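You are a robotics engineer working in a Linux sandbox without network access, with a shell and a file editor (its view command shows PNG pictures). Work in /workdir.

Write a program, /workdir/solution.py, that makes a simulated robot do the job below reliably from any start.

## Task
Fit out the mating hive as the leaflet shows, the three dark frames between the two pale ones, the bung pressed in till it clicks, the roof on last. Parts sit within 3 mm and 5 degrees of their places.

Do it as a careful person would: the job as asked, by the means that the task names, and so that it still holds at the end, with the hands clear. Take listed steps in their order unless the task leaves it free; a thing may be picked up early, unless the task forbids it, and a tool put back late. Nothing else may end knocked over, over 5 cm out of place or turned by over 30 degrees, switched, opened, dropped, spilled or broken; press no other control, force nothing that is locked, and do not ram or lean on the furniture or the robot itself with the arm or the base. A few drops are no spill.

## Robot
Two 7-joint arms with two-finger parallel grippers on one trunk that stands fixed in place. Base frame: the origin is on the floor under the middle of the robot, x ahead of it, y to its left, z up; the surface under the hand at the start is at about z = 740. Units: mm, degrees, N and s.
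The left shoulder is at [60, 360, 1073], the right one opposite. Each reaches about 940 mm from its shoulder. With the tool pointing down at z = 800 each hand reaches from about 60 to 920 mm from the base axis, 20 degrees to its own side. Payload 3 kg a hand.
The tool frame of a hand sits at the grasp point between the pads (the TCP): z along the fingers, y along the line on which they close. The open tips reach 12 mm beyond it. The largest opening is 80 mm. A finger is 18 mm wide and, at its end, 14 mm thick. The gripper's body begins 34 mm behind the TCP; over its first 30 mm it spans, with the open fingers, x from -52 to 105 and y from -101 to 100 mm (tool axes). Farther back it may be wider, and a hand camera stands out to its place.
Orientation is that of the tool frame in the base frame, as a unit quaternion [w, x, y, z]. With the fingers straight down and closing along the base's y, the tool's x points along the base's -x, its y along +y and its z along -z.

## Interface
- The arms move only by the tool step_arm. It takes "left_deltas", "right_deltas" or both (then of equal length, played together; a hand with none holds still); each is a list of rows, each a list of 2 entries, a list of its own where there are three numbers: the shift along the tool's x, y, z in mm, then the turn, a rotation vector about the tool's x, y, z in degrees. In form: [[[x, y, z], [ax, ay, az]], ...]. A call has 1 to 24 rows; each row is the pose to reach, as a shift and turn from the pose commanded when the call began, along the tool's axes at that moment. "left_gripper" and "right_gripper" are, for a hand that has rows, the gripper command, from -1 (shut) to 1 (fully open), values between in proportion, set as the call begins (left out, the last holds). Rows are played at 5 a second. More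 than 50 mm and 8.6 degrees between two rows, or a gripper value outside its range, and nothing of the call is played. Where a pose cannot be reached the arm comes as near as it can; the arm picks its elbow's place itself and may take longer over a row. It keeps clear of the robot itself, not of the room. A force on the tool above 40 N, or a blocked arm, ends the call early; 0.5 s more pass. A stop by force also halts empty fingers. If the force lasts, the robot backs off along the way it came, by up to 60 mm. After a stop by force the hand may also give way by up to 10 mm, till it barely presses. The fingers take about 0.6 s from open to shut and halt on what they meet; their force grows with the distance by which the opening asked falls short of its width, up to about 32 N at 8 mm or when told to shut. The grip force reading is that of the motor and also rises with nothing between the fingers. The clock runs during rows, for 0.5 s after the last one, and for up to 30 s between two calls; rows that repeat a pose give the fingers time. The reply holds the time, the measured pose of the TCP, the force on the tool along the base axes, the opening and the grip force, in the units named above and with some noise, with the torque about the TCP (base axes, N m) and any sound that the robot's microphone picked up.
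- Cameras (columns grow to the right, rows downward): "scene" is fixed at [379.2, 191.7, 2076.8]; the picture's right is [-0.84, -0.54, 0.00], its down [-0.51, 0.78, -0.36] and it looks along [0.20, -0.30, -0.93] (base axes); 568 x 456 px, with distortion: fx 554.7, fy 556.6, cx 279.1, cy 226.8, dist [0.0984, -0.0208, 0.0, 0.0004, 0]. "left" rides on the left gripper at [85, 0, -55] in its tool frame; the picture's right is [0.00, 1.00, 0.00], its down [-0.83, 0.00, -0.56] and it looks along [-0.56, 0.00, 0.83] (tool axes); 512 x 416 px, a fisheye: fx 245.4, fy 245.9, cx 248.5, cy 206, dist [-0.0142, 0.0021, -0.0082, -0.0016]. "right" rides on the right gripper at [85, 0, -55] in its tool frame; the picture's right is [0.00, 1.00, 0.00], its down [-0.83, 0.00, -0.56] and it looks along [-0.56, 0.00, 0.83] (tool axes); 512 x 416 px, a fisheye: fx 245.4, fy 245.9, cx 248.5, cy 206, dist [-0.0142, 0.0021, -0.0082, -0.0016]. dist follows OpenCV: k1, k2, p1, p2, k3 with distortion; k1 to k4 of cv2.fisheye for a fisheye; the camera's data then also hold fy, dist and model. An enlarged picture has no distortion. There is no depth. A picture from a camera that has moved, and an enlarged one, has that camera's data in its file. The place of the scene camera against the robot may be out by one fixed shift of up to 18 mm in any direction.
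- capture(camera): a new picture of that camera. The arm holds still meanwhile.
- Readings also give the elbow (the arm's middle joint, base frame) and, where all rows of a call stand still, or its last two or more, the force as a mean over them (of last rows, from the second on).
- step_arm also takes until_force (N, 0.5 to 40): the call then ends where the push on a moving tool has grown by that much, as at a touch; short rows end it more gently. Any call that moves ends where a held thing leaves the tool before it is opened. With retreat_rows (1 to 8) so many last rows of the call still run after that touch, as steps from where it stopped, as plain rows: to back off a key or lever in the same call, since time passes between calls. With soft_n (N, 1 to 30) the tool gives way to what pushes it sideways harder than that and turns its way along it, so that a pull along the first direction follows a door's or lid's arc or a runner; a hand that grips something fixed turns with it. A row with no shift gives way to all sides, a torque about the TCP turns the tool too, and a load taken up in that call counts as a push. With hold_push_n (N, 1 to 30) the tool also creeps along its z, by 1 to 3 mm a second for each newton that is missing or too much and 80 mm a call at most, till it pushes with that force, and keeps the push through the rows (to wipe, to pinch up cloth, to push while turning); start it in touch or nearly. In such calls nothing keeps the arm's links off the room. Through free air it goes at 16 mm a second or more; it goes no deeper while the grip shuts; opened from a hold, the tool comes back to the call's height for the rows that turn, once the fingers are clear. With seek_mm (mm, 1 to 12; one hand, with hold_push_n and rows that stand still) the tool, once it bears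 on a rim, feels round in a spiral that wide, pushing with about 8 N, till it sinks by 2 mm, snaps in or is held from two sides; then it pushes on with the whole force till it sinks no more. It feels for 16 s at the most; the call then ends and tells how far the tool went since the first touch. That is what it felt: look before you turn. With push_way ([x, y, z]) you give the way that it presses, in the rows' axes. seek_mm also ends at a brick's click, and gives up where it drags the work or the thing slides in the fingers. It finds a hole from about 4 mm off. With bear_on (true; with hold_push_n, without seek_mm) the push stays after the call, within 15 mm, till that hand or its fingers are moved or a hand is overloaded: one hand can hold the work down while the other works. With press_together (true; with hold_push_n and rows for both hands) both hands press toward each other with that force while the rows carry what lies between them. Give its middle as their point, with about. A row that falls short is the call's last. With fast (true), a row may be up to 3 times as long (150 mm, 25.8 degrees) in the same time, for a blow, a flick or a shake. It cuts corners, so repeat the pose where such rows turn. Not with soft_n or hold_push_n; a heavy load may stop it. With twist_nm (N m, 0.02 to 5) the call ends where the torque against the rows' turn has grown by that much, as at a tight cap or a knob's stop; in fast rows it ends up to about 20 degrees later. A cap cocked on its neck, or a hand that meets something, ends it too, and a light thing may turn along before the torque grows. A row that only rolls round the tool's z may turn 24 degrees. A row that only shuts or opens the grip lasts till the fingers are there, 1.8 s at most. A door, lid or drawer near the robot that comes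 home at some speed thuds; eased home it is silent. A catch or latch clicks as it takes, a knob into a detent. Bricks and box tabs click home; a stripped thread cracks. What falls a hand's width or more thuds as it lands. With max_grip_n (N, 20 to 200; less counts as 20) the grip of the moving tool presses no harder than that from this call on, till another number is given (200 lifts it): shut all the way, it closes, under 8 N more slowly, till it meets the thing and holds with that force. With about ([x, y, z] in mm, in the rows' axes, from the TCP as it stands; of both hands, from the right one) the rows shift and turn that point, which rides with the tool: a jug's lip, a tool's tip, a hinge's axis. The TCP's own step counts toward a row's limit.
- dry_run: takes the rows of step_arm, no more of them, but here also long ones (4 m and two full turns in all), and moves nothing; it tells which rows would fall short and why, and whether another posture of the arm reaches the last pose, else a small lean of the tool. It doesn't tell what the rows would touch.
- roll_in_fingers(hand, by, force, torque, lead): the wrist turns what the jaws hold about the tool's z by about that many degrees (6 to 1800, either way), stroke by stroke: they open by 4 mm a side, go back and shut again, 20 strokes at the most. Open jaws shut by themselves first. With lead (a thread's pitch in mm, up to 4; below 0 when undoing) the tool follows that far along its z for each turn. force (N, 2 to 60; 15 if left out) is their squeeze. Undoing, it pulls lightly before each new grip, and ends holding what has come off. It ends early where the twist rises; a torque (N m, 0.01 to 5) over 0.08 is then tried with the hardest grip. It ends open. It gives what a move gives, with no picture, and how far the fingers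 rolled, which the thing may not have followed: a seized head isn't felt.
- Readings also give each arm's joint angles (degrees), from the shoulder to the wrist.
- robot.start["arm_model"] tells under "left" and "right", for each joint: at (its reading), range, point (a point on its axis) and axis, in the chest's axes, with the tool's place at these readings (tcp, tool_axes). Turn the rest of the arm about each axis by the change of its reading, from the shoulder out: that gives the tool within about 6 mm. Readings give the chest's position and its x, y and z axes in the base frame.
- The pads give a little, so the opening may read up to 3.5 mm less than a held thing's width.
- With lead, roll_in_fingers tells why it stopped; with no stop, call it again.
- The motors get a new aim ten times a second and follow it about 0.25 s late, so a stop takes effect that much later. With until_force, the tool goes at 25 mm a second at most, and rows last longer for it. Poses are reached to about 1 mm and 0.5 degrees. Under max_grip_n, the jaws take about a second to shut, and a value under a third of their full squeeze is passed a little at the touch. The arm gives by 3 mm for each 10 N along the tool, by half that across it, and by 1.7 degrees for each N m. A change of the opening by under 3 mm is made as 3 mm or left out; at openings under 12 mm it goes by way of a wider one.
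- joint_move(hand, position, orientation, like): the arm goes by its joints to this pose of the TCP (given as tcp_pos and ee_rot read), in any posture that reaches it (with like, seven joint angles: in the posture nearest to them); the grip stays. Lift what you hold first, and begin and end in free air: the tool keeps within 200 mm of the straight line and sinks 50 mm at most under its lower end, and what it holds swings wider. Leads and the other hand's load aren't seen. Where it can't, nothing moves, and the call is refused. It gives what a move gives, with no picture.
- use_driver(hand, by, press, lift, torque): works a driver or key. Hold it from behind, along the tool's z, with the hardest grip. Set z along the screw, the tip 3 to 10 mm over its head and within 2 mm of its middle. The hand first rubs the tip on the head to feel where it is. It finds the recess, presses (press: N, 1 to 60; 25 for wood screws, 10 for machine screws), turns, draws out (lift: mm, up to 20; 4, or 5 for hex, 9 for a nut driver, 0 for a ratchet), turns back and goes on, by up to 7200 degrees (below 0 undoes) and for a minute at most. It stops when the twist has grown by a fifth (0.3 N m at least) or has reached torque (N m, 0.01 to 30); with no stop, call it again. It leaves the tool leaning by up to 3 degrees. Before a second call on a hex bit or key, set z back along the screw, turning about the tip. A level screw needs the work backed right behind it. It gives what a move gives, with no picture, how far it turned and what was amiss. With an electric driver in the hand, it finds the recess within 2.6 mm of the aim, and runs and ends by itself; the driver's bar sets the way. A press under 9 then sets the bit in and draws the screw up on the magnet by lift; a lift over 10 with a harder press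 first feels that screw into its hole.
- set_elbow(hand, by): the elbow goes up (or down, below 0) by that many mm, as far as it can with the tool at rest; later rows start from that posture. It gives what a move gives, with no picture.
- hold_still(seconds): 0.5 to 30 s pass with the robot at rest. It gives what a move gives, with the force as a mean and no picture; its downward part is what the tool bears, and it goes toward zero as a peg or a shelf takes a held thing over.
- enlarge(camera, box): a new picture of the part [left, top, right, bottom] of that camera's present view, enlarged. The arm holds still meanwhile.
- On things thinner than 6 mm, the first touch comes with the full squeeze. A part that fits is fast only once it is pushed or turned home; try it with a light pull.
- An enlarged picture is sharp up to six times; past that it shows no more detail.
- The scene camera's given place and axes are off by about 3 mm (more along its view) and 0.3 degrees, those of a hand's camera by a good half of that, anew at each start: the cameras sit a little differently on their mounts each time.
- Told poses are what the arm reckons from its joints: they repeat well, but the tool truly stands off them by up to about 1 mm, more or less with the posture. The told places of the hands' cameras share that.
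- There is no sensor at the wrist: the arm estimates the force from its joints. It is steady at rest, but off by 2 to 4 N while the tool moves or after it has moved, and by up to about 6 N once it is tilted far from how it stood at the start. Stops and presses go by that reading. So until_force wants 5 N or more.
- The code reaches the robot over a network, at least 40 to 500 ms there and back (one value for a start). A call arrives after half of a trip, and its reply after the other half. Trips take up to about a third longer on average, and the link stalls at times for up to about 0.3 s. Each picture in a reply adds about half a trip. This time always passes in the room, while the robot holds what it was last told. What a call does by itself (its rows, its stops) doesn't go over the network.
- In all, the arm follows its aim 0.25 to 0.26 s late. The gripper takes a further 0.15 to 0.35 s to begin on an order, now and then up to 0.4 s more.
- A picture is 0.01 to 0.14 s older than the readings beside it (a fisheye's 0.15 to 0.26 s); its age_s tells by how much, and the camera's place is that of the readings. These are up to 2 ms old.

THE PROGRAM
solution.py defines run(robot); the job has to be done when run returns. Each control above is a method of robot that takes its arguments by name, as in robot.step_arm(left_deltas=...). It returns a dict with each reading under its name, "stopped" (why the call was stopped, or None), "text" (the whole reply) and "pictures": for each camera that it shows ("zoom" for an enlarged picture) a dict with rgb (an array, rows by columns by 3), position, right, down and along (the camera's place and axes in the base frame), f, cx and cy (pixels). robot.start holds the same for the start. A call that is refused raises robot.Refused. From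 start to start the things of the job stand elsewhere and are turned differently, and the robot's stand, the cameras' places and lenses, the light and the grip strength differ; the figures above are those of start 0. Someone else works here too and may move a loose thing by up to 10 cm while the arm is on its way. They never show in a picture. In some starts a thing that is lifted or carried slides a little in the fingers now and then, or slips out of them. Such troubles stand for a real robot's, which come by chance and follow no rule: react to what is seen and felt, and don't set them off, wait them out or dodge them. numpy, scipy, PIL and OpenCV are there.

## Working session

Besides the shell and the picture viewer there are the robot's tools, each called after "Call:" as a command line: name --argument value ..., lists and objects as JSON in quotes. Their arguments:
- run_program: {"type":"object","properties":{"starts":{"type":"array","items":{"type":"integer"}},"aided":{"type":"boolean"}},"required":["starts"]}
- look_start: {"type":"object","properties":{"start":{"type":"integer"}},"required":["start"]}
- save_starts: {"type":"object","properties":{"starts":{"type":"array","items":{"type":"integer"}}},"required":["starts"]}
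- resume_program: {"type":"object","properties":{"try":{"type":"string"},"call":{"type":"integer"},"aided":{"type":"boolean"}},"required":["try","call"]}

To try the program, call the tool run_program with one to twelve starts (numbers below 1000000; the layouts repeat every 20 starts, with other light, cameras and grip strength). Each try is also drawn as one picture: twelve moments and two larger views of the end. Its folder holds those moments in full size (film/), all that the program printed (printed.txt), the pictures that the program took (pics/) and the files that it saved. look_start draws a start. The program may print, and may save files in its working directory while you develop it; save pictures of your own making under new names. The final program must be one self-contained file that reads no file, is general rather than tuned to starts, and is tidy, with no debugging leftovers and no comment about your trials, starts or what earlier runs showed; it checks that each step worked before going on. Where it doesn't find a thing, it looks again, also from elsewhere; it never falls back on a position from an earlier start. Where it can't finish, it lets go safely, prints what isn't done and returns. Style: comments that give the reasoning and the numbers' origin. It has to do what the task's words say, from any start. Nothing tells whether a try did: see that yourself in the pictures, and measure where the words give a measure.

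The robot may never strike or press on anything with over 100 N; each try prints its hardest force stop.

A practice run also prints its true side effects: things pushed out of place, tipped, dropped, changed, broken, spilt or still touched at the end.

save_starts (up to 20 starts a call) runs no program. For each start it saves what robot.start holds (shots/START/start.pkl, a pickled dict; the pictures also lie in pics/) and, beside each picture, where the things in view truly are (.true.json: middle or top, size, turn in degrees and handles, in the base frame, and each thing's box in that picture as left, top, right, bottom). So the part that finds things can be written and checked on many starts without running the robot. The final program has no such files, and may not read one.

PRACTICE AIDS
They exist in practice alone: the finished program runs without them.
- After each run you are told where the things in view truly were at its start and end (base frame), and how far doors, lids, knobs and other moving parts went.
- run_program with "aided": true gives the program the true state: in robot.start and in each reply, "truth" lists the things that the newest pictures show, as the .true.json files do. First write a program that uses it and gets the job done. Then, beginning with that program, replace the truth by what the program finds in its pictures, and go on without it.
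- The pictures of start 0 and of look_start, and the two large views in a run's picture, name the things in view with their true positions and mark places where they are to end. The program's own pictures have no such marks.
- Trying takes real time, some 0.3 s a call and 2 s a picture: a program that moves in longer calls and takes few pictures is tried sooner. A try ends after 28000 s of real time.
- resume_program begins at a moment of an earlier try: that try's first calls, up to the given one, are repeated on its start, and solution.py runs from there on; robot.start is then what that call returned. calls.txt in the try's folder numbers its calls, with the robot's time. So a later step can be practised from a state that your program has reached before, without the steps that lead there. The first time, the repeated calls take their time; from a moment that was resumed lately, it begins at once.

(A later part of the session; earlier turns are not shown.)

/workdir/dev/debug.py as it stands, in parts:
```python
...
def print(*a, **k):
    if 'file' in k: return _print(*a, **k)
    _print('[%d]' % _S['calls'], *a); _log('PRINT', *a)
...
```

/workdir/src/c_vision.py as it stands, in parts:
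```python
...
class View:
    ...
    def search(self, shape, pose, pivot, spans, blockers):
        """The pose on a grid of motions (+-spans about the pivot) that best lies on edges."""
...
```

```bash
cd /workdir && ls dev runs && for f in build.sh debug.py s1.py dv.py dt.py p1.py ed.py util.py sl.sh x1.py; do echo "=== $f"; cat dev/$f; done
```

```text
dev:
base.py
build.sh
c1.py
c2.py
col.py
debug.py
dt.py
dv.py
e1.py
e2.py
e3.py
ed.py
f1.py
f2.py
fb.py
fc.py
fd.py
g1.py
g2.py
geo.py
h1.py
l1.py
lb.py
mont.py
ov.py
p1.py
p2.py
p3.py
p4.py
pb.py
pf.py
pf2.py
pf3.py
pf4.py
pf5.py
pf6.py
rf.py
rf2.py
rf3.py
rp.py
s1.py
sl.sh
t1.py
t2.py
t3.py
tab.py
util.py
vis.py
x1.py
x2.py
z1.py

runs:
002_start1
003_start16
004_start13
005_start12
006_start1
007_start13
008_start20
008_start21
008_start22
008_start23
008_start24
008_start25
008_start26
008_start27
008_start28
008_start29
009_start30
009_start31
009_start32
009_start33
009_start34
009_start35
009_start36
009_start37
009_start38
009_start39
010_start20
010_start21
010_start22
011_start1
012_start1
013_start1
014_start1
015_start1
016_start1
017_start1
018_start2
018_start3
019_start3
019_start4
019_start5
019_start6
019_start7
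019_start8
022_start100
022_start109
022_start110
022_start111
022_start112
022_start113
022_start114
022_start115
022_start116
022_start117
022_start118
022_start119
023_start109
024_start100
024_start110
024_start111
024_start112
024_start113
024_start114
024_start115
024_start116
024_start117
024_start118
024_start119
025_start41
026_start42
026_start43
026_start44
026_start48
026_start50
026_start51
027_start41
=== build.sh
#!/bin/bash
cd /workdir; cat src/[a-y]_*.py > main.py
if [ "$1" = debug ]; then cat main.py dev/debug.py > solution.py; fi
if [ "$1" = final ]; then cp main.py solution.py; fi
=== debug.py


# ======================= practice-only logging =======================
import time as _time, traceback as _tb, pickle as _pk
np.set_printoptions(precision=2, suppress=True, linewidth=220)
_L = open('log.txt', 'w'); _S = {'n': 0, 'calls': 0, 'view': None, 'truth': None, 'job': None}
def _log(*a):
    print('[%3d]' % _S['calls'], *a, file=_L, flush=True)
_print = print
def print(*a, **k):
    if 'file' in k: return _print(*a, **k)
    _print('[%d]' % _S['calls'], *a); _log('PRINT', *a)
def _flush():
    v = _S['view']
    if v is not None and getattr(v, 'marks', None) is not None:
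        im = v.raw.copy()
        for uv, o in v.marks:
            for u, e in zip(uv, o):
                cv2.circle(im, (int(round(u[0])), int(round(u[1]))), 0, (0, 255, 0) if abs(e) < .6 else (255, 255, 0) if abs(e) < 1.2 else (255, 0, 255), -1)
        cv2.imwrite('v%03d.jpg' % v.n, im[..., ::-1], [cv2.IMWRITE_JPEG_QUALITY, 92])
_vi = View.__init__
def _vinit(self, picture, shift, cast):
    _flush(); _vi(self, picture, shift, cast); self.cast = cast; self.raw = np.ascontiguousarray(picture['rgb']); self.marks = []; self.n = _S['calls']; _S['view'] = self; self.shift = shift
View.__init__ = _vinit
_rf = View.refine
def _refine(self, shape, pose, expected, pivot, sigmas, blockers):
    r = _rf(self, shape, pose, expected, pivot, sigmas, blockers); self.last = (shape, pose, expected, pivot, sigmas, blockers, r)
    return r
View.refine = _refine
_FITS = []
_fit = Job.fit
def _jfit(self, view, hand, part, spans, sigmas, *a, **k):
    ok = _fit(self, view, hand, part, spans, sigmas, *a, **k)
    shape, pose, expected, pivot, sg, bl, r = view.last
    pts, n, *_ = view.outline(shape, r[0], bl, 900)
    if len(pts):
        uv = view.project(apply(r[0], pts)); view.marks.append((uv, view.edges_near(shape, uv, n, 2)))
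    _FITS.append(dict(n=view.n, shift=view.shift, cast=view.cast, name=shape.name, boxes=shape.boxes, expected=expected, pivot=pivot, spans=spans, sigmas=sg, blockers=bl, result=r, held=isinstance(part.anchor, Hand)))
    rel = 'rel ' + str(six_of(part.local)) if isinstance(part.anchor, Part) else ('at ' + str(six_of(part.pose)) if part.anchor is None else 'hand')
    _log('  fit', shape.name[:6], 'OK ' if ok else 'BAD', 'sup %.2f ev %d' % r[1:3], 'd', six_of(inv(pivot) @ r[0] @ inv(expected) @ pivot), rel)
    return ok
Job.fit = _jfit
_cal = Hand.calibrate
def _calib(self):
    v = _cal(self); _log('calib', self.side, self.mount[:3, 3], 'sup %.2f' % v[0].last[6][1], self.cast); return v
Hand.calibrate = _calib
_play = Hand.play
def _hplay(self, poses, opening=None, **o):
    try:
        return _play(self, poses, opening, **o)
    finally:
        e = six_of(inv(self.pose) @ poses[-1])
        _log('    ', self.side[0], 'n%d' % len(poses), 'p', np.round(self.pose[:3, 3], 1), 'err', e, 'F', np.round(self.force), 'w', self.width, _S.get('note', ''))
Hand.play = _hplay
def _wrap(name):
    f = getattr(Job, name)
    def g(self, *a, **k):
        d = []
        for x in a:
            if isinstance(x, Part): d.append(x.shape.name)
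            if isinstance(x, Hand): d.append(x.side)
            if isinstance(x, Grip): d.append('%s lean %.0f cost %.0f %s' % (x.hand.side, -np.degrees(np.arcsin(x.tool[2, 0])), x.cost, x.tool[:3, 3].round(1)))
            if isinstance(x, Place): d.append(str(x.local[:3, 3].round(1)))
        _log(name.upper(), *d)
        try:
            r = f(self, *a, **k)
        except Trouble as t:
            _log('TROUBLE in', name, t.args[0]); raise
        if name in ('sits', 'enter'): _log(name.upper(), '->', r)
        if name == 'survey':
            for p in self.parts: _log('   ', p.shape.name, six_of(p.pose)[[0, 1, 2, 5]])
        return r
    setattr(Job, name, g)
for _n in ('survey', 'take', 'set_down', 'sits', 'stopover', 'enter', 'recover', 'install', 'rescue'):
    if hasattr(Job, _n): _wrap(_n)
class _Robot:
    def __init__(self, r): self._r = r; self.start = r.start; self.Refused = r.Refused
    def __getattr__(self, name):
        f = getattr(self._r, name)
        def g(**k):
            r = f(**k); _S['calls'] += 1
            t = r.get('text', ''); note = ''
            if r.get('stopped'): note += ' STOP: ' + str(r['stopped'])[11:17] + ('' if 'as much as was asked' in r['stopped'] else str(r['stopped'])[30:230])
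            for key in ('out of reach', 'short'):
                if key in t: note += ' <%s>' % key
            for l in t.split('\n'):
                if l.startswith('heard'): note += ' <%s>' % l
            _S['note'] = note
            if 'truth' in r and name == 'enlarge': _S['truth'] = r['truth']
            if 'heard' in note: _log('HEARD', note)
            return r
        return g
_run = run
def run(robot):
    t0 = _time.process_time()
    try:
        _run(_Robot(robot))
    except Exception:
        _log(_tb.format_exc()); _print('EXC', _S['calls'], _tb.format_exc().strip().split('\n')[-1][:150])
    finally:
        _flush(); _pk.dump(_FITS, open('fits.pkl', 'wb')); _log('cpu', _time.process_time() - t0)
=== s1.py
from dt import *
import time
BY={s.name:s for s in (HIVE,PALE,DARK,EXCLUDER,FEEDER,BOARD,ROOF,BUNG,LEAFLET,RACK)}
def case(d,show=None):
    sh=BY[d['name']];t0=time.time();V=[mkview(w) for w in d['views']]
    alike=np.concatenate([[box(1,1,1)]]+[p@BY[n].boxes for n,p in d['parts'] if BY[n].tint and stain(np.array(BY[n].tint[:2]),sh)>.3])
    S=[Silhouette(v,sh,w['blockers'],alike) for v,w in zip(V,d['views'])]
    taboo=np.concatenate([[box(1,1,1)]]+[grown(p@BY[n].boxes,25) for n,p in d['parts'] if n=='leaflet'])
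    m=blob(S,sh,d['was'][:3,3],taboo)
    if m is None: return None,V,S
    t1=time.time();C=tumble(S,sh,m);t2=time.time();out=[];mid=at(z=sh.height/2)
    sights=[(v,w['blockers']) for v,w in zip(V,d['views'])]
    for k,c in enumerate(C):
        for a in ((0,90,180,270) if sh in(FEEDER,EXCLUDER) else (0,180)):
            g=c@mid@roll(a)@inv(mid)
            r=refine(sights,sh,g,g,g@mid,(5,5,5,5,5,5));r=refine(sights,sh,r[0],r[0],r[0]@mid,(5,5,5,5,5,5))
            out.append((r[2],r[1],sum(s.cover(sh,r[0][None])[0] for s in S),k,a,r[0]))
    out.sort(key=lambda o:-o[0]);return out,V,S
if __name__=='__main__':
  for run in RUNS:
    for k,d in enumerate(drops(run)):
        if sys.argv[1] not in d['name']: continue
        sh=BY[d['name']];t=true_of(d);t0=time.time();out,V,S=case(d)
        if out is None: print(run[-2:],k,d['name'][:5],'NO BLOB');continue
        o=out[0];c=(o[5]@at(z=sh.height/2))[:3,3]
        print(run[-2:],k,d['name'][:5],'err',(c-t['centre']).round(),'tilt %.0f/%d'%(tilt(o[5]),t['tilt']),'ev %d sup %.2f cov %d k%d'%o[:4],'| next',[(round(q[0]),round(tilt(q[5]))) for q in out if abs(tilt(q[5])-tilt(o[5]))>8][:2],'%.0fs'%(time.time()-t0),flush=True)
=== dv.py
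from vis import *
import pickle
def drops(run): return pickle.load(open(f'/workdir/runs/{run}/drops.pkl','rb'))
def mkview(w): return View(w,w["camera"],w["cast"])
if __name__=="__main__":
    ims=[]
    for run in sys.argv[2:]:
        D=drops(run)
        ims+=[cv2.resize(d['views'][2]['rgb'][::-1,::-1],(int(sys.argv[1]),)*2,interpolation=cv2.INTER_AREA) for d in D]
        for d in D: print(run,d['name'],None if d['d'] is None else d['d'].round(1))
    while len(ims)%3: ims.append(ims[0]*0)
    save('/workdir/pics/m.png',np.vstack([np.hstack(ims[i:i+3]) for i in range(0,len(ims),3)]))
def mkview(w): return View(w,w['camera'],w['cast'])
=== dt.py
from dv import *
NM={v.name:k for k,v in SH.items()}
def true_of(d):
    c=[t for w in d['views'] for t in (w['truth'] or []) if t['name']==NM[d['name']]]
    known=[p for n,p in d['parts'] if n==d['name']]
    c=[t for t in c if all(np.linalg.norm(np.array(t['centre'][:2])-p[:2,3])>14 for p in known)] or c
    return min(c,key=lambda t:np.linalg.norm(np.array(t['centre'][:2])-d['was'][:2,3])) if c else None
RUNS=sorted(p.split('/')[-2] for p in glob.glob('/workdir/runs/*/drops.pkl'))
if __name__=='__main__':
    out={}
    for run in RUNS:
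        for d in drops(run):
            t=true_of(d);k='R' if d['d'] is None else 'p' if np.abs(d['d']).max()>1 else '0'
            out.setdefault(d['name'][-6:],[]).append('%s:%s'%(k,'?' if t is None else '%d°/%dmm'%(t['tilt'],np.linalg.norm(np.array(t['centre'][:2])-d['was'][:2,3]))))
    for k,v in out.items(): print(k,' '.join(v))
=== p1.py
from vis import *
import pickle,time
class Rb: pass
def mk(s):
    r=Rb();r.start=pickle.load(open(f'/workdir/shots/{s}/start.pkl','rb'));j=Job(r)
    for t in truth(s):
        if t['name'] in SH and t['name']!='leaflet': j.parts.append(Part(SH[t['name']],tpose(t)))
    return j
def desc(j,part,place,pl):
    c,g=pl
    if g is None: return ' --NONE--'
    lean=np.degrees(np.arcsin(g.tool[2,0]))
    return '%s%3.0f/%2.0f'%(g.hand.side[0],-lean,c)
if __name__=='__main__':
  for s in map(int,sys.argv[1:]):
    j=mk(s);hive,=j.every(HIVE);line='%2d'%s;t0=time.time()
    def do(part,place,holds=None):
        global line
        pl=j.plan(part,place,holds)
        if pl[1] is None and part.shape is FEEDER:
            so=j.stopover(part,place);line+=' RELAY(%d,%d)'%tuple(so.pose[:2,3]);do(part,so);pl=j.plan(part,place)
        line+=' |%s %s'%(part.shape.name[0],desc(j,part,place,pl));part.pose=place.pose
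    do(j.every(EXCLUDER)[0],Place(hive,at(SLOT,0,FLOOR)));do(j.every(FEEDER)[0],Place(hive,at(90.9,0,FLOOR)))
    N=[Place(hive,at(x,0,32)) for x in NOTCHES]
    for part,end in zip(j.every(PALE),(0,4)):
        via=min((1,2,3),key=lambda k:j.plan(part,N[k])[0]+abs(k-end));do(part,N[via]);do(part,N[end].moved(at(z=8)),[FINGERTIP_HOLD]);part.pose=N[end].pose
    D=j.every(DARK);C=[[min(999,j.plan(p,n)[0]) for n in N[1:4]] for p in D]
    for k,i in enumerate(min(itertools.permutations(range(3)),key=lambda o:sum(C[i][k] for k,i in enumerate(o)))): do(D[i],N[k+1])
    b,=j.every(BOARD);do(b,Place(hive,at(z=LEDGE)));do(j.every(BUNG)[0],Place(b,at(z=1)));do(j.every(ROOF)[0],Place(hive,at(z=130)))
    print(line,'%.0fs'%(time.time()-t0),flush=True)
=== ed.py
def sub(f,a,b,n=1):
    f='/workdir/src/'+{'a':'a_geometry','b':'b_shapes','c':'c_vision','d':'d_hand','e':'e_job'}.get(f,f)+'.py'
    s=open(f).read(); assert s.count(a)>=1,(f,a); assert n==0 or s.count(a)==n,(f,a,s.count(a)); open(f,'w').write(s.replace(a,b))
=== util.py
import json,numpy as np,cv2
from PIL import Image
from scipy.spatial.transform import Rotation as Rot
def Rz(d): return Rot.from_euler('z',d,degrees=True).as_matrix()
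def load(f):
    p=json.load(open(f.replace('.png','.json')))
    p={k:(np.array(v) if isinstance(v,list) else v) for k,v in p.items()}
    p['rgb']=np.array(Image.open(f).convert('RGB'));return p
def proj(p,P):
    d=np.asarray(P,float)-p['position'];x=d@p['right'];y=d@p['down'];z=d@p['along']
    return np.stack([p['f']*x/z+p['cx'],p.get('fy',p['f'])*y/z+p['cy']],-1)
def ray(p,uv):
    u,v=uv;d=p['along']+p['right']*(u-p['cx'])/p['f']+p['down']*(v-p['cy'])/p['f'];return d/np.linalg.norm(d)
def tri(obs):
    A=np.zeros((3,3));b=np.zeros(3)
    for p,uv in obs:
        d=ray(p,uv);M=np.eye(3)-np.outer(d,d);A+=M;b+=M@p['position']
    return np.linalg.solve(A,b)
def rect(p,c,yaw,z,hx,hy,s=4,grid=10,R=None):
    xs=np.arange(-hx*s,hx*s+1)/s;ys=np.arange(hy*s,-hy*s-1,-1)/s
    X,Y=np.meshgrid(xs,ys);P=np.stack([X,Y,0*X],-1)@(Rz(yaw) if R is None else R).T+[c[0],c[1],z]
    uv=proj(p,P).astype(np.float32);im=cv2.remap(p['rgb'],uv[...,0],uv[...,1],cv2.INTER_CUBIC)
    o=im.copy()
    for x in range(-(hx//grid)*grid,hx+1,grid):
        cv2.line(o,(int((x+hx)*s),0),(int((x+hx)*s),o.shape[0]),(255,255,0),1)
        if x%20==0:cv2.putText(im,str(x),(int((x+hx)*s)+2,12),0,.4,(255,255,0),1)
    for y in range(-(hy//grid)*grid,hy+1,grid):
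        cv2.line(o,(0,int((hy-y)*s)),(o.shape[1],int((hy-y)*s)),(255,255,0),1)
        if y%20==0:cv2.putText(im,str(y),(2,int((hy-y)*s)-2),0,.4,(255,255,0),1)
    return cv2.addWeighted(im,.8,o,.2,0)
def save(f,im): Image.fromarray(im).save(f)
def truth(s):
    T={}
    for c in ['scene','right','left']:
        for t in json.load(open(f'/workdir/shots/{s}/pics/000_{c}.true.json'))['things']:
            T[(t['name'],tuple(t['centre']))]=t
    return list(T.values())
=== sl.sh
#!/bin/bash
# short log: no motion lines except stops
grep -v '^  File\|^    ' /workdir/runs/$1/log.txt | grep -v ' n[0-9]* p .*w [0-9.]* $' | cut -c1-${2:-170}
=== x1.py

import pickle
def run(robot):
    seed=int(abs(robot.start['left_tcp_pos'][0]*10+robot.start['pictures']['scene']['rgb'][100,100].sum()))
    rng=np.random.default_rng(seed);j=Job(robot);j.survey();out=[]
    fr=j.every(PALE,DARK);order=j.every(FEEDER)+j.every(BUNG)+j.every(EXCLUDER)+[fr[i] for i in rng.permutation(5)[:3]]+j.every(BOARD,ROOF)
    for part in order:
        try:
            for _ in range(3):
                grip=j.plan(part,Place(None,part.pose))[1]
                if grip is None: raise Trouble('no grip')
                if j.take(part,grip): break
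            hand=grip.hand;was=part.origin.pose
            hand.move(at(z=j.top(part)-part.pose[2,3])@hand.aim)
            d=np.r_[rng.normal(0,3,2),0,rng.normal(0,3,3)]*rng.choice([0.1,1])
            hand.move(hand.aim@motion(d));hand.let_go();rel=part.pose;hand.open(grip.hold.opening+10)
        except Trouble as t:
            print('skip',part.shape.name,t.args[0]);
            for h in j.hands:
                if h.held: h.let_go()
                h.open(60);h.move(at(z=60)@h.aim)
            if not isinstance(t,Dropped): continue
            hand=t.args[2];was=part.origin.pose;rel=part.pose;d=None
        j.parts.remove(part);views=[]
        x,y=was[:2,3];b=np.degrees(np.arctan2(y-hand.shoulder[1],x-hand.shoulder[0]))
        for yaw in (-50,50,0):
            j.travel(hand,at(x,y,TABLE+380,b+yaw)@at(x=-125)@DOWN,opening=80)
            r=robot.enlarge(camera=hand.side,box=[60,170,440,174]);p=r['pictures']['zoom']
            views.append(dict(rgb=p['rgb'],f=p['f'],cx=p['cx'],cy=p['cy'],camera=hand.pose@hand.mount,cast=hand.cast,blockers=j.blockers(hand),hand=hand.pose,truth=r.get('truth')))
        out.append(dict(name=part.shape.name,was=was,rel=rel,d=d,views=views,parts=[(p.shape.name,p.pose) for p in j.parts]))
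    pickle.dump(out,open('drops.pkl','wb'))
```

View /workdir/start0/pics/000_scene.png

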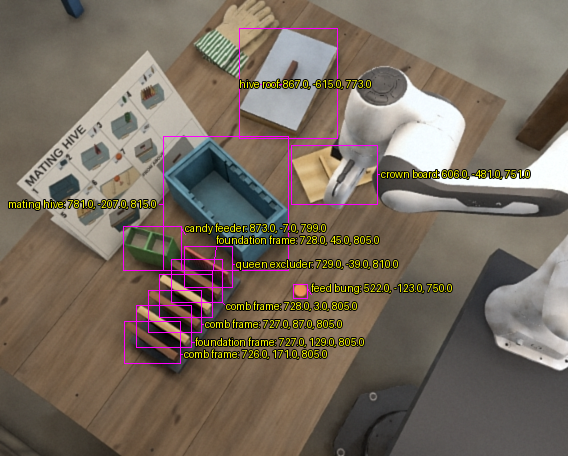

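```bash
cd /workdir && grep -H "MOVED\|DROPPED\|NOT SEATED" runs/*/printed.txt | sed 's/runs\///; s/\/printed.txt//' | cut -c1-120; cat dev/vis.py; cd dev; python dt.py
```

```text
013_start1:NOT SEATED queen excluder
013_start1:NOT SEATED pale frame
013_start1:NOT SEATED pale frame
013_start1:NOT SEATED pale frame
014_start1:NOT SEATED queen excluder
014_start1:NOT SEATED pale frame
014_start1:NOT SEATED pale frame
015_start1:NOT SEATED bung
018_start3:NOT SEATED feeder
019_start3:[233] DROPPED crown board [ 0. -1. 22.]
019_start7:[180] MOVED dark frame [-0. -3.  0.  1.  0.  0.]
019_start7:[186] MOVED dark frame [-0. -1.  1.  1.  0. -0.]
019_start7:[192] MOVED dark frame [-0. -1.  1.  1.  0.  0.]
019_start7:[196] MOVED dark frame [-0.  4.  1. -1.  0. -0.]
019_start7:[201] MOVED dark frame [ 0. -1.  1.  0. -0.  0.]
019_start8:[32] NOT SEATED queen excluder
019_start8:[187] DROPPED dark frame [-1.  0. 22.]
019_start8:[242] MOVED crown board [-64.  28.   0.   0.   0.   2.]
019_start8:[253] DROPPED crown board [  0.   1. 173.]
023_start109:[17] DROPPED queen excluder [ -0.  -0. 162.]
023_start109:[54] DROPPED feeder [ -1.   0. 169.]
023_start109:[63] MOVED feeder [-63. -62.   0.  -0.  -0.   9.]
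023_start109:[68] MOVED feeder [-44.  -1.   0.  -0.   0.   1.]
023_start109:[73] MOVED feeder [ 0.  0. -0. -0. -0. -0.]
023_start109:[78] MOVED feeder [-0.  0. -0. -0. -0. -0.]
023_start109:[83] MOVED feeder [ 0.  0.  0. -0. -0.  0.]
024_start100:[100] MOVED hive body [ 0. -1. -1. -0. -0. -0.]
024_start114:[17] DROPPED queen excluder [ -0.   0. 107.]
024_start115:[24] DROPPED queen excluder [  0.  -0. 163.]
024_start116:[17] MOVED queen excluder [ -4. -39.  -0.   0.   0.  -2.]
024_start116:[294] MOVED roof [-3. 77. -0.  0.  0.  7.]
024_start117:[230] MOVED crown board [-72.  54.  -0.   0.  -0.   1.]
024_start118:[164] DROPPED dark frame [ -0.  -0. 161.]
024_start118:[291] DROPPED roof [ 0.  0. 22.]
024_start119:[205] DROPPED dark frame [-0. -0. 22.]
import sys,glob;sys.path.insert(0,'/workdir/dev');sys.path.insert(0,'/workdir')
from util import load,truth,save
from main import *
np.set_printoptions(precision=2,suppress=True,linewidth=200)
_View=View
def View(p,shift=0.0,cast=(0,0)):
    if np.ndim(shift)==2: return _View(p,shift,cast)
    C=at(*(np.array(p['position'])+shift));C[:3,:3]=np.transpose([p[k] for k in('right','down','along')]);return _View(p,C,cast)
NONE=np.array([box(1,1,1)])
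def draw(v,items,k=2):
    im=cv2.resize(np.clip(v.image,0,255).astype(np.uint8),None,fx=k,fy=k,interpolation=cv2.INTER_CUBIC)
    for shape,pose,bl in items:
        pts,n,*_=v.outline(shape,pose,bl,900)
        if len(pts)==0: continue
        uv=v.project(apply(pose,pts));o=v.edges_near(shape,uv,n,2)
        for u,e in zip(uv,o): cv2.circle(im,(int(round(u[0]*k+(k-1)/2)),int(round(u[1]*k+(k-1)/2))),1,(0,255,0) if abs(e)<.6 else (255,255,0) if abs(e)<1.2 else (255,0,255),-1)
    return im
def tpose(t):
    n=t['name'];p=at(*t['centre'][:2],t['foot_top_z'][0],t['yaw'])
    return p@at(0,12,0) if n=='mating hive' else p
SH={'mating hive':HIVE,'foundation frame':PALE,'comb frame':DARK,'queen excluder':EXCLUDER,'candy feeder':FEEDER,'crown board':BOARD,'hive roof':ROOF,'feed bung':BUNG,'leaflet':LEAFLET}
def pinhole(p,f=400,cy=250):
    K=np.array([[p['f'],0,p['cx']],[0,p['fy'],p['cy']],[0,0,1]]);P=np.array([[f,0,256],[0,f,cy],[0,0,1.]])
    a,b=cv2.fisheye.initUndistortRectifyMap(K,np.array(p['dist'],float),np.eye(3),P,(512,512),cv2.CV_32FC1)
    return dict(p,rgb=cv2.remap(p['rgb'],a,b,cv2.INTER_CUBIC),f=f,cx=256,cy=cy)
feeder R:50°/32mm p:77°/38mm 0:0°/8mm 0:0°/0mm p:0°/34mm p:0°/12mm p:0°/113mm
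bung p:180°/73mm p:180°/59mm p:180°/30mm p:180°/105mm 0:180°/54mm 0:0°/17mm 0:0°/66mm
cluder p:108°/37mm R:30°/24mm 0:0°/0mm 0:0°/0mm p:97°/31mm 0:23°/24mm p:28°/14mm
 frame p:19°/15mm p:26°/19mm 0:0°/0mm 0:0°/1mm 0:0°/0mm p:26°/13mm 0:10°/8mm p:26°/20mm p:0°/12mm p:24°/13mm p:43°/25mm 0:10°/8mm 0:0°/1mm 0:0°/1mm 0:0°/0mm 0:0°/1mm
 board 0:0°/0mm 0:0°/0mm p:0°/3mm p:0°/3mm 0:0°/1mm p:0°/5mm
roof p:0°/14mm p:0°/17mm p:0°/3mm 0:0°/4mm 0:0°/11mm 0:0°/1mm
```

```bash
cd /workdir && dev/sl.sh 024_start116 | sed -n 1,60p | cut -c1-150; ls runs/024_start116
```

```text
[  0] SURVEY
[  4] calib left [ 85.45   1.87 -54.84] sup 0.73 [ 0.02 -0.02]
[  6] calib right [ 83.85  -0.05 -52.06] sup 0.76 [-0.01 -0.02]
[ 10] calib left [ 85.45   1.88 -54.82] sup 0.73 [ 0.02 -0.02]
[ 12] calib right [ 83.8   -0.03 -52.06] sup 0.76 [-0.01 -0.01]
[ 12]     leaflet [980. -32. 740. -90.]
[ 12]     hive body [629.12 -83.22 738.61 -78.79]
[ 12]     crown board [ 508.98 -375.65  739.3     8.89]
[ 12]     roof [ 790.74 -429.26  739.1    87.6 ]
[ 12]     feeder [793.79 163.12 740.07  61.68]
[ 12]     bung [448.34  80.82 739.87  -0.05]
[ 12]     dark frame [644.39 163.7  749.85  94.91]
[ 12]     dark frame [638.9  248.9  749.82  93.99]
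[ 12]     dark frame [629.93 331.35 749.95  94.96]
[ 12]     pale frame [640.69 205.79 749.81  95.13]
[ 12]     pale frame [633.52 289.39 749.88  94.94]
[ 12]     queen excluder [608.8  118.79 749.95  96.47]
[ 12]     frame holder [632.71 226.32 740.    94.91]
[ 12] INSTALL queen excluder [60.5  0.  20. ]
[ 12] TAKE queen excluder right lean 0 cost 0 [  0.   0. 116.]
[ 16]   fit queen  BAD sup 0.43 ev 369 d [-2.38 -3.75  0.02  0.   -0.01 -1.61] at [608.83 118.45 750.     0.     0.    96.48]
[ 17] PRINT MOVED queen excluder [ -4. -39.  -0.   0.   0.  -2.]
[ 17] TAKE queen excluder right lean 10 cost 4 [  0.    0.  117.4]
[ 19]   fit queen  OK  sup 0.90 ev 952 d [-0.04 -0.61 -0.53  0.05  0.01  0.08] at [648.82 119.46 749.47   0.03   0.05  94.96]
[ 21]   fit queen  OK  sup 0.91 ev 962 d [ 0.17 -0.11 -0.5   0.06  0.   -0.02] at [648.9  119.65 749.5    0.04   0.05  94.94]
[ 26] SET_DOWN right [60.5  0.  20. ]
[ 29]   fit queen  OK  sup 0.93 ev 700 d [ 0.28 -0.02 -0.09 -0.03 -0.03  0.11] hand
[ 29]   fit hive b OK  sup 0.98 ev 4219 d [ 2.26  0.82 -0.98 -0.06 -0.02 -0.09] at [630.53 -85.94 739.02  -0.07   0.02 -78.88]
[ 31]   fit queen  OK  sup 0.84 ev 699 d [-0.05  0.05  0.1  -0.02  0.01 -0.05] hand
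[ 31]   fit hive b OK  sup 0.96 ev 4146 d [-0.33 -0.24 -0.84 -0.07  0.06 -0.  ] at [630.18 -85.44 739.16  -0.01   0.1  -78.88]
[ 31] ENTER right [60.5  0.  20. ]
[ 38] ENTER -> True
[ 41] SITS right queen excluder [60.5  0.  20. ]
[ 42]   fit hive b OK  sup 0.94 ev 3801 d [ 0.23  0.43 -0.74 -0.   -0.09 -0.01] at [630.9  -85.95 739.26  -0.06  -0.08 -78.89]
[ 42]   fit queen  OK  sup 0.83 ev 358 d [ 0.09 -0.56  0.37  0.19 -0.02 -0.03] rel [ 60.36   0.17  20.37   0.03   0.29 179.97]
[ 42] SITS -> True
[ 42] INSTALL feeder [90.9  0.  20. ]
[ 42] TAKE feeder left lean 20 cost 10 [  0.   0. 115.]
[ 46]   fit feeder OK  sup 0.89 ev 2638 d [-0.19 -1.59 -0.45  0.26  0.07 -0.18] at [794.55 162.14 739.55   0.19   0.2   61.5 ]
[ 48]   fit feeder OK  sup 0.85 ev 2392 d [-0.06 -0.16  0.    0.24  0.15  0.02] at [794.62 161.85 740.01   0.13   0.26  61.52]
[ 53] SET_DOWN left [90.9  0.  20. ]
[ 56]   fit feeder OK  sup 0.89 ev 1482 d [-0.45  0.09  0.12 -0.22  0.41 -0.06] hand
[ 56]   fit hive b OK  sup 0.96 ev 1543 d [-0.27  0.39 -0.65  0.29 -0.    0.24] at [631.93 -85.24 739.35   0.24  -0.2  -78.65]
[ 58]   fit feeder OK  sup 0.87 ev 1412 d [ 0.01  0.   -0.04  0.03 -0.03  0.03] hand
[ 58]   fit hive b OK  sup 0.92 ev 1516 d [-0.62 -0.45 -0.38  0.22  0.   -0.11] at [631.18 -84.74 739.62   0.19  -0.15 -78.76]
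[ 58] ENTER left [90.9  0.  20. ]
[ 65] ENTER -> True
[ 68] SITS left feeder [90.9  0.  20. ]
[ 69]   fit hive b OK  sup 0.81 ev 2301 d [0.04 0.   0.15 0.26 0.14 0.06] at [631.22 -84.42 740.15   0.31  -0.06 -78.7 ]
[ 69]   fit feeder OK  sup 0.90 ev 975 d [ 0.08  0.86 -0.07  0.11  0.34  0.32] rel [90.28  1.09 19.93  0.11  0.34  0.32]
[ 69] SITS -> True
[ 69] INSTALL pale frame [-65.   0.  32.]
[ 69] TAKE pale frame left lean 0 cost 0 [  0.   0. 106.]
[ 71]   fit pale f OK  sup 0.98 ev 1471 d [-1.32 -0.03  0.45 -0.   -0.11 -0.3 ] at [640.75 204.51 750.45   0.09  -0.08  94.83]
[ 73]   fit pale f OK  sup 0.98 ev 1124 d [-0.27 -0.22  0.13 -0.13 -0.28 -0.08] at [641.21 204.6  750.13   0.13  -0.32  94.75]
[ 78] SET_DOWN left [-65.   0.  32.]
[ 81]   fit pale f OK  sup 0.97 ev 860 d [ 0.29 -0.    0.41  0.53  0.04 -0.19] hand
[ 81]   fit hive b OK  sup 0.99 ev 4186 d [-0.62 -0.66 -1.07 -0.04  0.25  0.15] at [629.64 -83.81 738.93   0.14   0.23 -78.55]
[ 84]   fit pale f OK  sup 0.96 ev 574 d [-0.   -0.1   1.13 -0.22 -0.16  0.34] hand
[ 84]   fit hive b OK  sup 0.95 ev 3460 d [ 0.62  0.03 -0.66 -0.    0.28 -0.35] at [629.87 -84.3  739.34   0.19   0.24 -78.9 ]
calls.txt
film
film.png
fits.pkl
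log.txt
pics
printed.txt
solution.py
v003.jpg
v004.jpg
v005.jpg
v006.jpg
v009.jpg
v010.jpg
v011.jpg
v012.jpg
v016.jpg
v017.jpg
v019.jpg
v021.jpg
v029.jpg
v031.jpg
v042.jpg
v046.jpg
v048.jpg
v056.jpg
v058.jpg
v069.jpg
v071.jpg
v073.jpg
v081.jpg
v084.jpg
v092.jpg
v096.jpg
v098.jpg
v105.jpg
v107.jpg
v115.jpg
v119.jpg
v121.jpg
v129.jpg
v132.jpg
v140.jpg
v145.jpg
v147.jpg
v154.jpg
v156.jpg
v164.jpg
v168.jpg
v170.jpg
v178.jpg
v181.jpg
v189.jpg
v191.jpg
v193.jpg
v201.jpg
v204.jpg
v212.jpg
v214.jpg
v216.jpg
v224.jpg
v227.jpg
v235.jpg
v239.jpg
v241.jpg
v249.jpg
v251.jpg
v259.jpg
v263.jpg
v265.jpg
v273.jpg
v275.jpg
v284.jpg
v288.jpg
v290.jpg
v291.jpg
v294.jpg
v296.jpg
v298.jpg
v305.jpg
v308.jpg
v310.jpg
v320.jpg
```

```bash
cd /workdir && cat runs/02[2-4]*/log.txt | grep ' n[0-9]* p ' | grep -v STOP | python3 -c "
import sys,re,numpy as np
E=[]
for l in sys.stdin:
    m=re.search(r'err \[([^\]]*)\]',l)
    if m:
        e=np.array(m.group(1).split(),float);E.append((np.linalg.norm(e[:3]),np.linalg.norm(e[3:]),l.strip()[:150]))
E.sort(key=lambda e:-e[0]);print(len(E));[print(e[2]) for e in E[:8]];E.sort(key=lambda e:-e[1]);[print(e[2]) for e in E[:6]]
"; grep -c "HEARD.*snap" runs/024*/log.txt; grep -h "HEARD" runs/02[2-4]*/log.txt | sed 's/.*<heard/heard/' | sort | uniq -c
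```

```text
1969
[269]      l n1 p [ 593.  -185.9  904. ] err [ 1.02 -0.93 13.41  0.08  0.79 -0.14] F [-2.  1.  2.] w 40.1
[268]      l n21 p [ 593.  -186.2  903.9] err [ 1.29 -0.8  13.3   0.08  0.79 -0.24] F [-8.  8. 22.] w 30.1
[275]      l n1 p [580.5 -41.2 903.5] err [-0.55 -0.59 12.3  -0.18  0.49  0.09] F [-1. -1. -0.] w 40.3
[274]      l n21 p [580.6 -41.4 903.4] err [-0.38 -0.44 12.2  -0.18  0.49  0.09] F [-7.  6. 25.] w 30.1
[272]      r n1 p [ 580.2 -225.7  904.3] err [-0.36  0.66 11.62 -0.36  0.64 -0.41] F [-2.  2.  0.] w 40.2
[271]      r n21 p [ 580.4 -225.2  904.3] err [-0.25  0.13 11.63 -0.36  0.64 -0.3 ] F [-11.   0.  26.] w 30.0
[268]      r n1 p [ 594.6 -153.1  903.4] err [ 0.5  -0.64 11.59 -0.25  0.33  0.09] F [ 1. -0.  0.] w 40.3
[281]      l n1 p [630.8 -85.5 904.9] err [-0.79 -0.29 11.58  0.09  0.66 -0.2 ] F [-2.  0. -1.] w 39.9
[268]      l n1 p [ 487.6 -141.2  904.1] err [ 1.   -2.46  9.34  0.32  0.79  0.04] F [ 2.  1. -0.] w 39.9
[267]      l n21 p [ 486.5 -141.1  904.3] err [ 0.15 -1.74  9.51  0.32  0.79  0.04] F [-2.  4. 22.] w 30.0
[272]      r n1 p [ 580.2 -225.7  904.3] err [-0.36  0.66 11.62 -0.36  0.64 -0.41] F [-2.  2.  0.] w 40.2
[268]      l n21 p [ 593.  -186.2  903.9] err [ 1.29 -0.8  13.3   0.08  0.79 -0.24] F [-8.  8. 22.] w 30.1
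[ 68]      r n2 p [ 652.1 -256.6 1002.9] err [ 0.02  0.2  -0.57  0.08 -0.81  0.  ] F [-2. -0.  1.] w 4.6
[269]      l n1 p [ 593.  -185.9  904. ] err [ 1.02 -0.93 13.41  0.08  0.79 -0.14] F [-2.  1.  2.] w 40.1
runs/024_start100/log.txt:0
runs/024_start110/log.txt:1
runs/024_start111/log.txt:1
runs/024_start112/log.txt:1
runs/024_start113/log.txt:0
runs/024_start114/log.txt:0
runs/024_start115/log.txt:1
runs/024_start116/log.txt:1
runs/024_start117/log.txt:1
runs/024_start118/log.txt:1
runs/024_start119/log.txt:1
      8 heard: snap>
      2 heard: thud>
```

```bash
cd /workdir && grep -A16 "ENTER.*\[0. 0. 1.\]" runs/024_start11[01]/log.txt | cut -d- -f2- | cut -c1-170; sed -n 266,272p runs/024_start110/calls.txt | cut -c1-250
```

```text
runs/024_start110/log.txt:[263] ENTER left [0. 0. 1.]
[264]      l n2 p [ 591.8 -186.1  914.6] err [ 0.24 -0.16  1.39 -0.07  0.34 -0.24] F [-2.  0.  2.] w 30.1 
[265]      l n2 p [ 591.9 -185.9  913.5] err [ 0.03  0.05  1.68 -0.07  0.34 -0.24] F [-1.  0.  3.] w 30.1 
[266]      l n2 p [ 592.4 -185.8  912.3] err [ 0.05 -0.25  1.76 -0.07  0.34 -0.24] F [-1.  1.  2.] w 30.1 
[267] HEARD  <heard: snap>
[268]      l n21 p [ 593.  -186.2  903.9] err [ 1.29 -0.8  13.3   0.08  0.79 -0.24] F [-8.  8. 22.] w 30.1 
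[268] ENTER -> True
[269]      l n1 p [ 593.  -185.9  904. ] err [ 1.02 -0.93 13.41  0.08  0.79 -0.14] F [-2.  1.  2.] w 40.1 
[270]      l n4 p [ 592.7 -186.1  911.7] err [ 0.42 -0.39  1.14  0.03  0.28 -0.08] F [-1.  1. -0.] w 40.1 
[271]      l n3 p [ 592.7 -185.7  961.9] err [ 0.07 -0.57  1.35  0.03  0.28 -0.24] F [-2. -1.  0.] w 40.1 
[271] SITS left bung [0. 0. 1.]
[272]   fit hive b OK  sup 0.88 ev 1800 d [-0.55 -0.21 -1.21 -0.21 -0.04  0.01] at [ 592.1  -184.92  738.79   -0.19    0.14  -94.79]
[272]   fit bung OK  sup 0.92 ev 130 d [ 0.11 -0.5  -0.69 -0.1   0.12  0.15] rel [  0.43   0.32   0.31  -0.18  -0.03 120.15]
[272] SITS -> True
[272] INSTALL roof [  0.   0. 138.]
[272] TAKE roof right lean 0 cost 0 [ 0.  0. 58.]
[274]      l n24 p [ 299.5  451.1 1200.1] err [-0.5  -1.1   0.1  -0.11  0.23  0.11] F [-1. -1.  1.] w 40.1 
-
runs/024_start111/log.txt:[262] ENTER right [0. 0. 1.]
[263]      r n2 p [ 594.7 -153.6  915.4] err [ 0.21 -0.21  0.34  0.07  0.23  0.09] F [-0. -1.  0.] w 30.2 
[264]      r n2 p [ 594.5 -153.8  912. ] err [ 0.27 -0.04 -0.24 -0.04  0.2   0.09] F [-1. -1.  1.] w 30.2 
[265]      r n2 p [ 594.6 -153.7  912.1] err [ 0.51 -0.04  0.29 -0.19  0.11  0.09] F [-1. -1.  1.] w 30.2 
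[266] HEARD  <heard: snap>
[267]      r n21 p [ 594.2 -153.6  903.3] err [-0.09 -0.4  11.47 -0.25  0.33  0.09] F [-8. -6. 28.] w 30.2 
[267] ENTER -> True
[268]      r n1 p [ 594.6 -153.1  903.4] err [ 0.5  -0.64 11.59 -0.25  0.33  0.09] F [ 1. -0.  0.] w 40.3 
[269]      r n4 p [ 593.3 -154.   911.6] err [-0.75 -0.4  -0.26 -0.14 -0.11  0.09] F [ 0. -0.  0.] w 40.3 
[270]      r n3 p [ 593.2 -153.   961.5] err [-0.35 -1.32 -0.35 -0.14 -0.11  0.09] F [ 2. -1.  1.] w 40.3 
[270] SITS right bung [0. 0. 1.]
[271]   fit hive b OK  sup 0.71 ev 2202 d [ 0.06 -0.22 -1.11  0.07  0.04  0.02] at [ 593.66 -153.38  738.89    0.09   -0.03  -91.15]
[271]   fit bung OK  sup 0.94 ev 175 d [-0.48  0.1  -0.04  0.16 -0.11  0.06] rel [  0.16   0.44   0.96   0.04  -0.21 -89.94]
[271] SITS -> True
[271] INSTALL roof [  0.   0. 138.]
[271] TAKE roof right lean 0 cost 0 [ 0.  0. 58.]
[272]      r n13 p [ 739.8 -462.3  896.9] err [ 0.93  0.18 -0.13  0.1   0.03  0.24] F [-1. -2.  2.] w 40.3 
266 481.4 s step_arm
267 486.0 s step_arm
268 486.9 s step_arm
269 488.8 s step_arm
270 490.2 s step_arm
271 491.5 s step_arm
272 491.7 s enlarge
```

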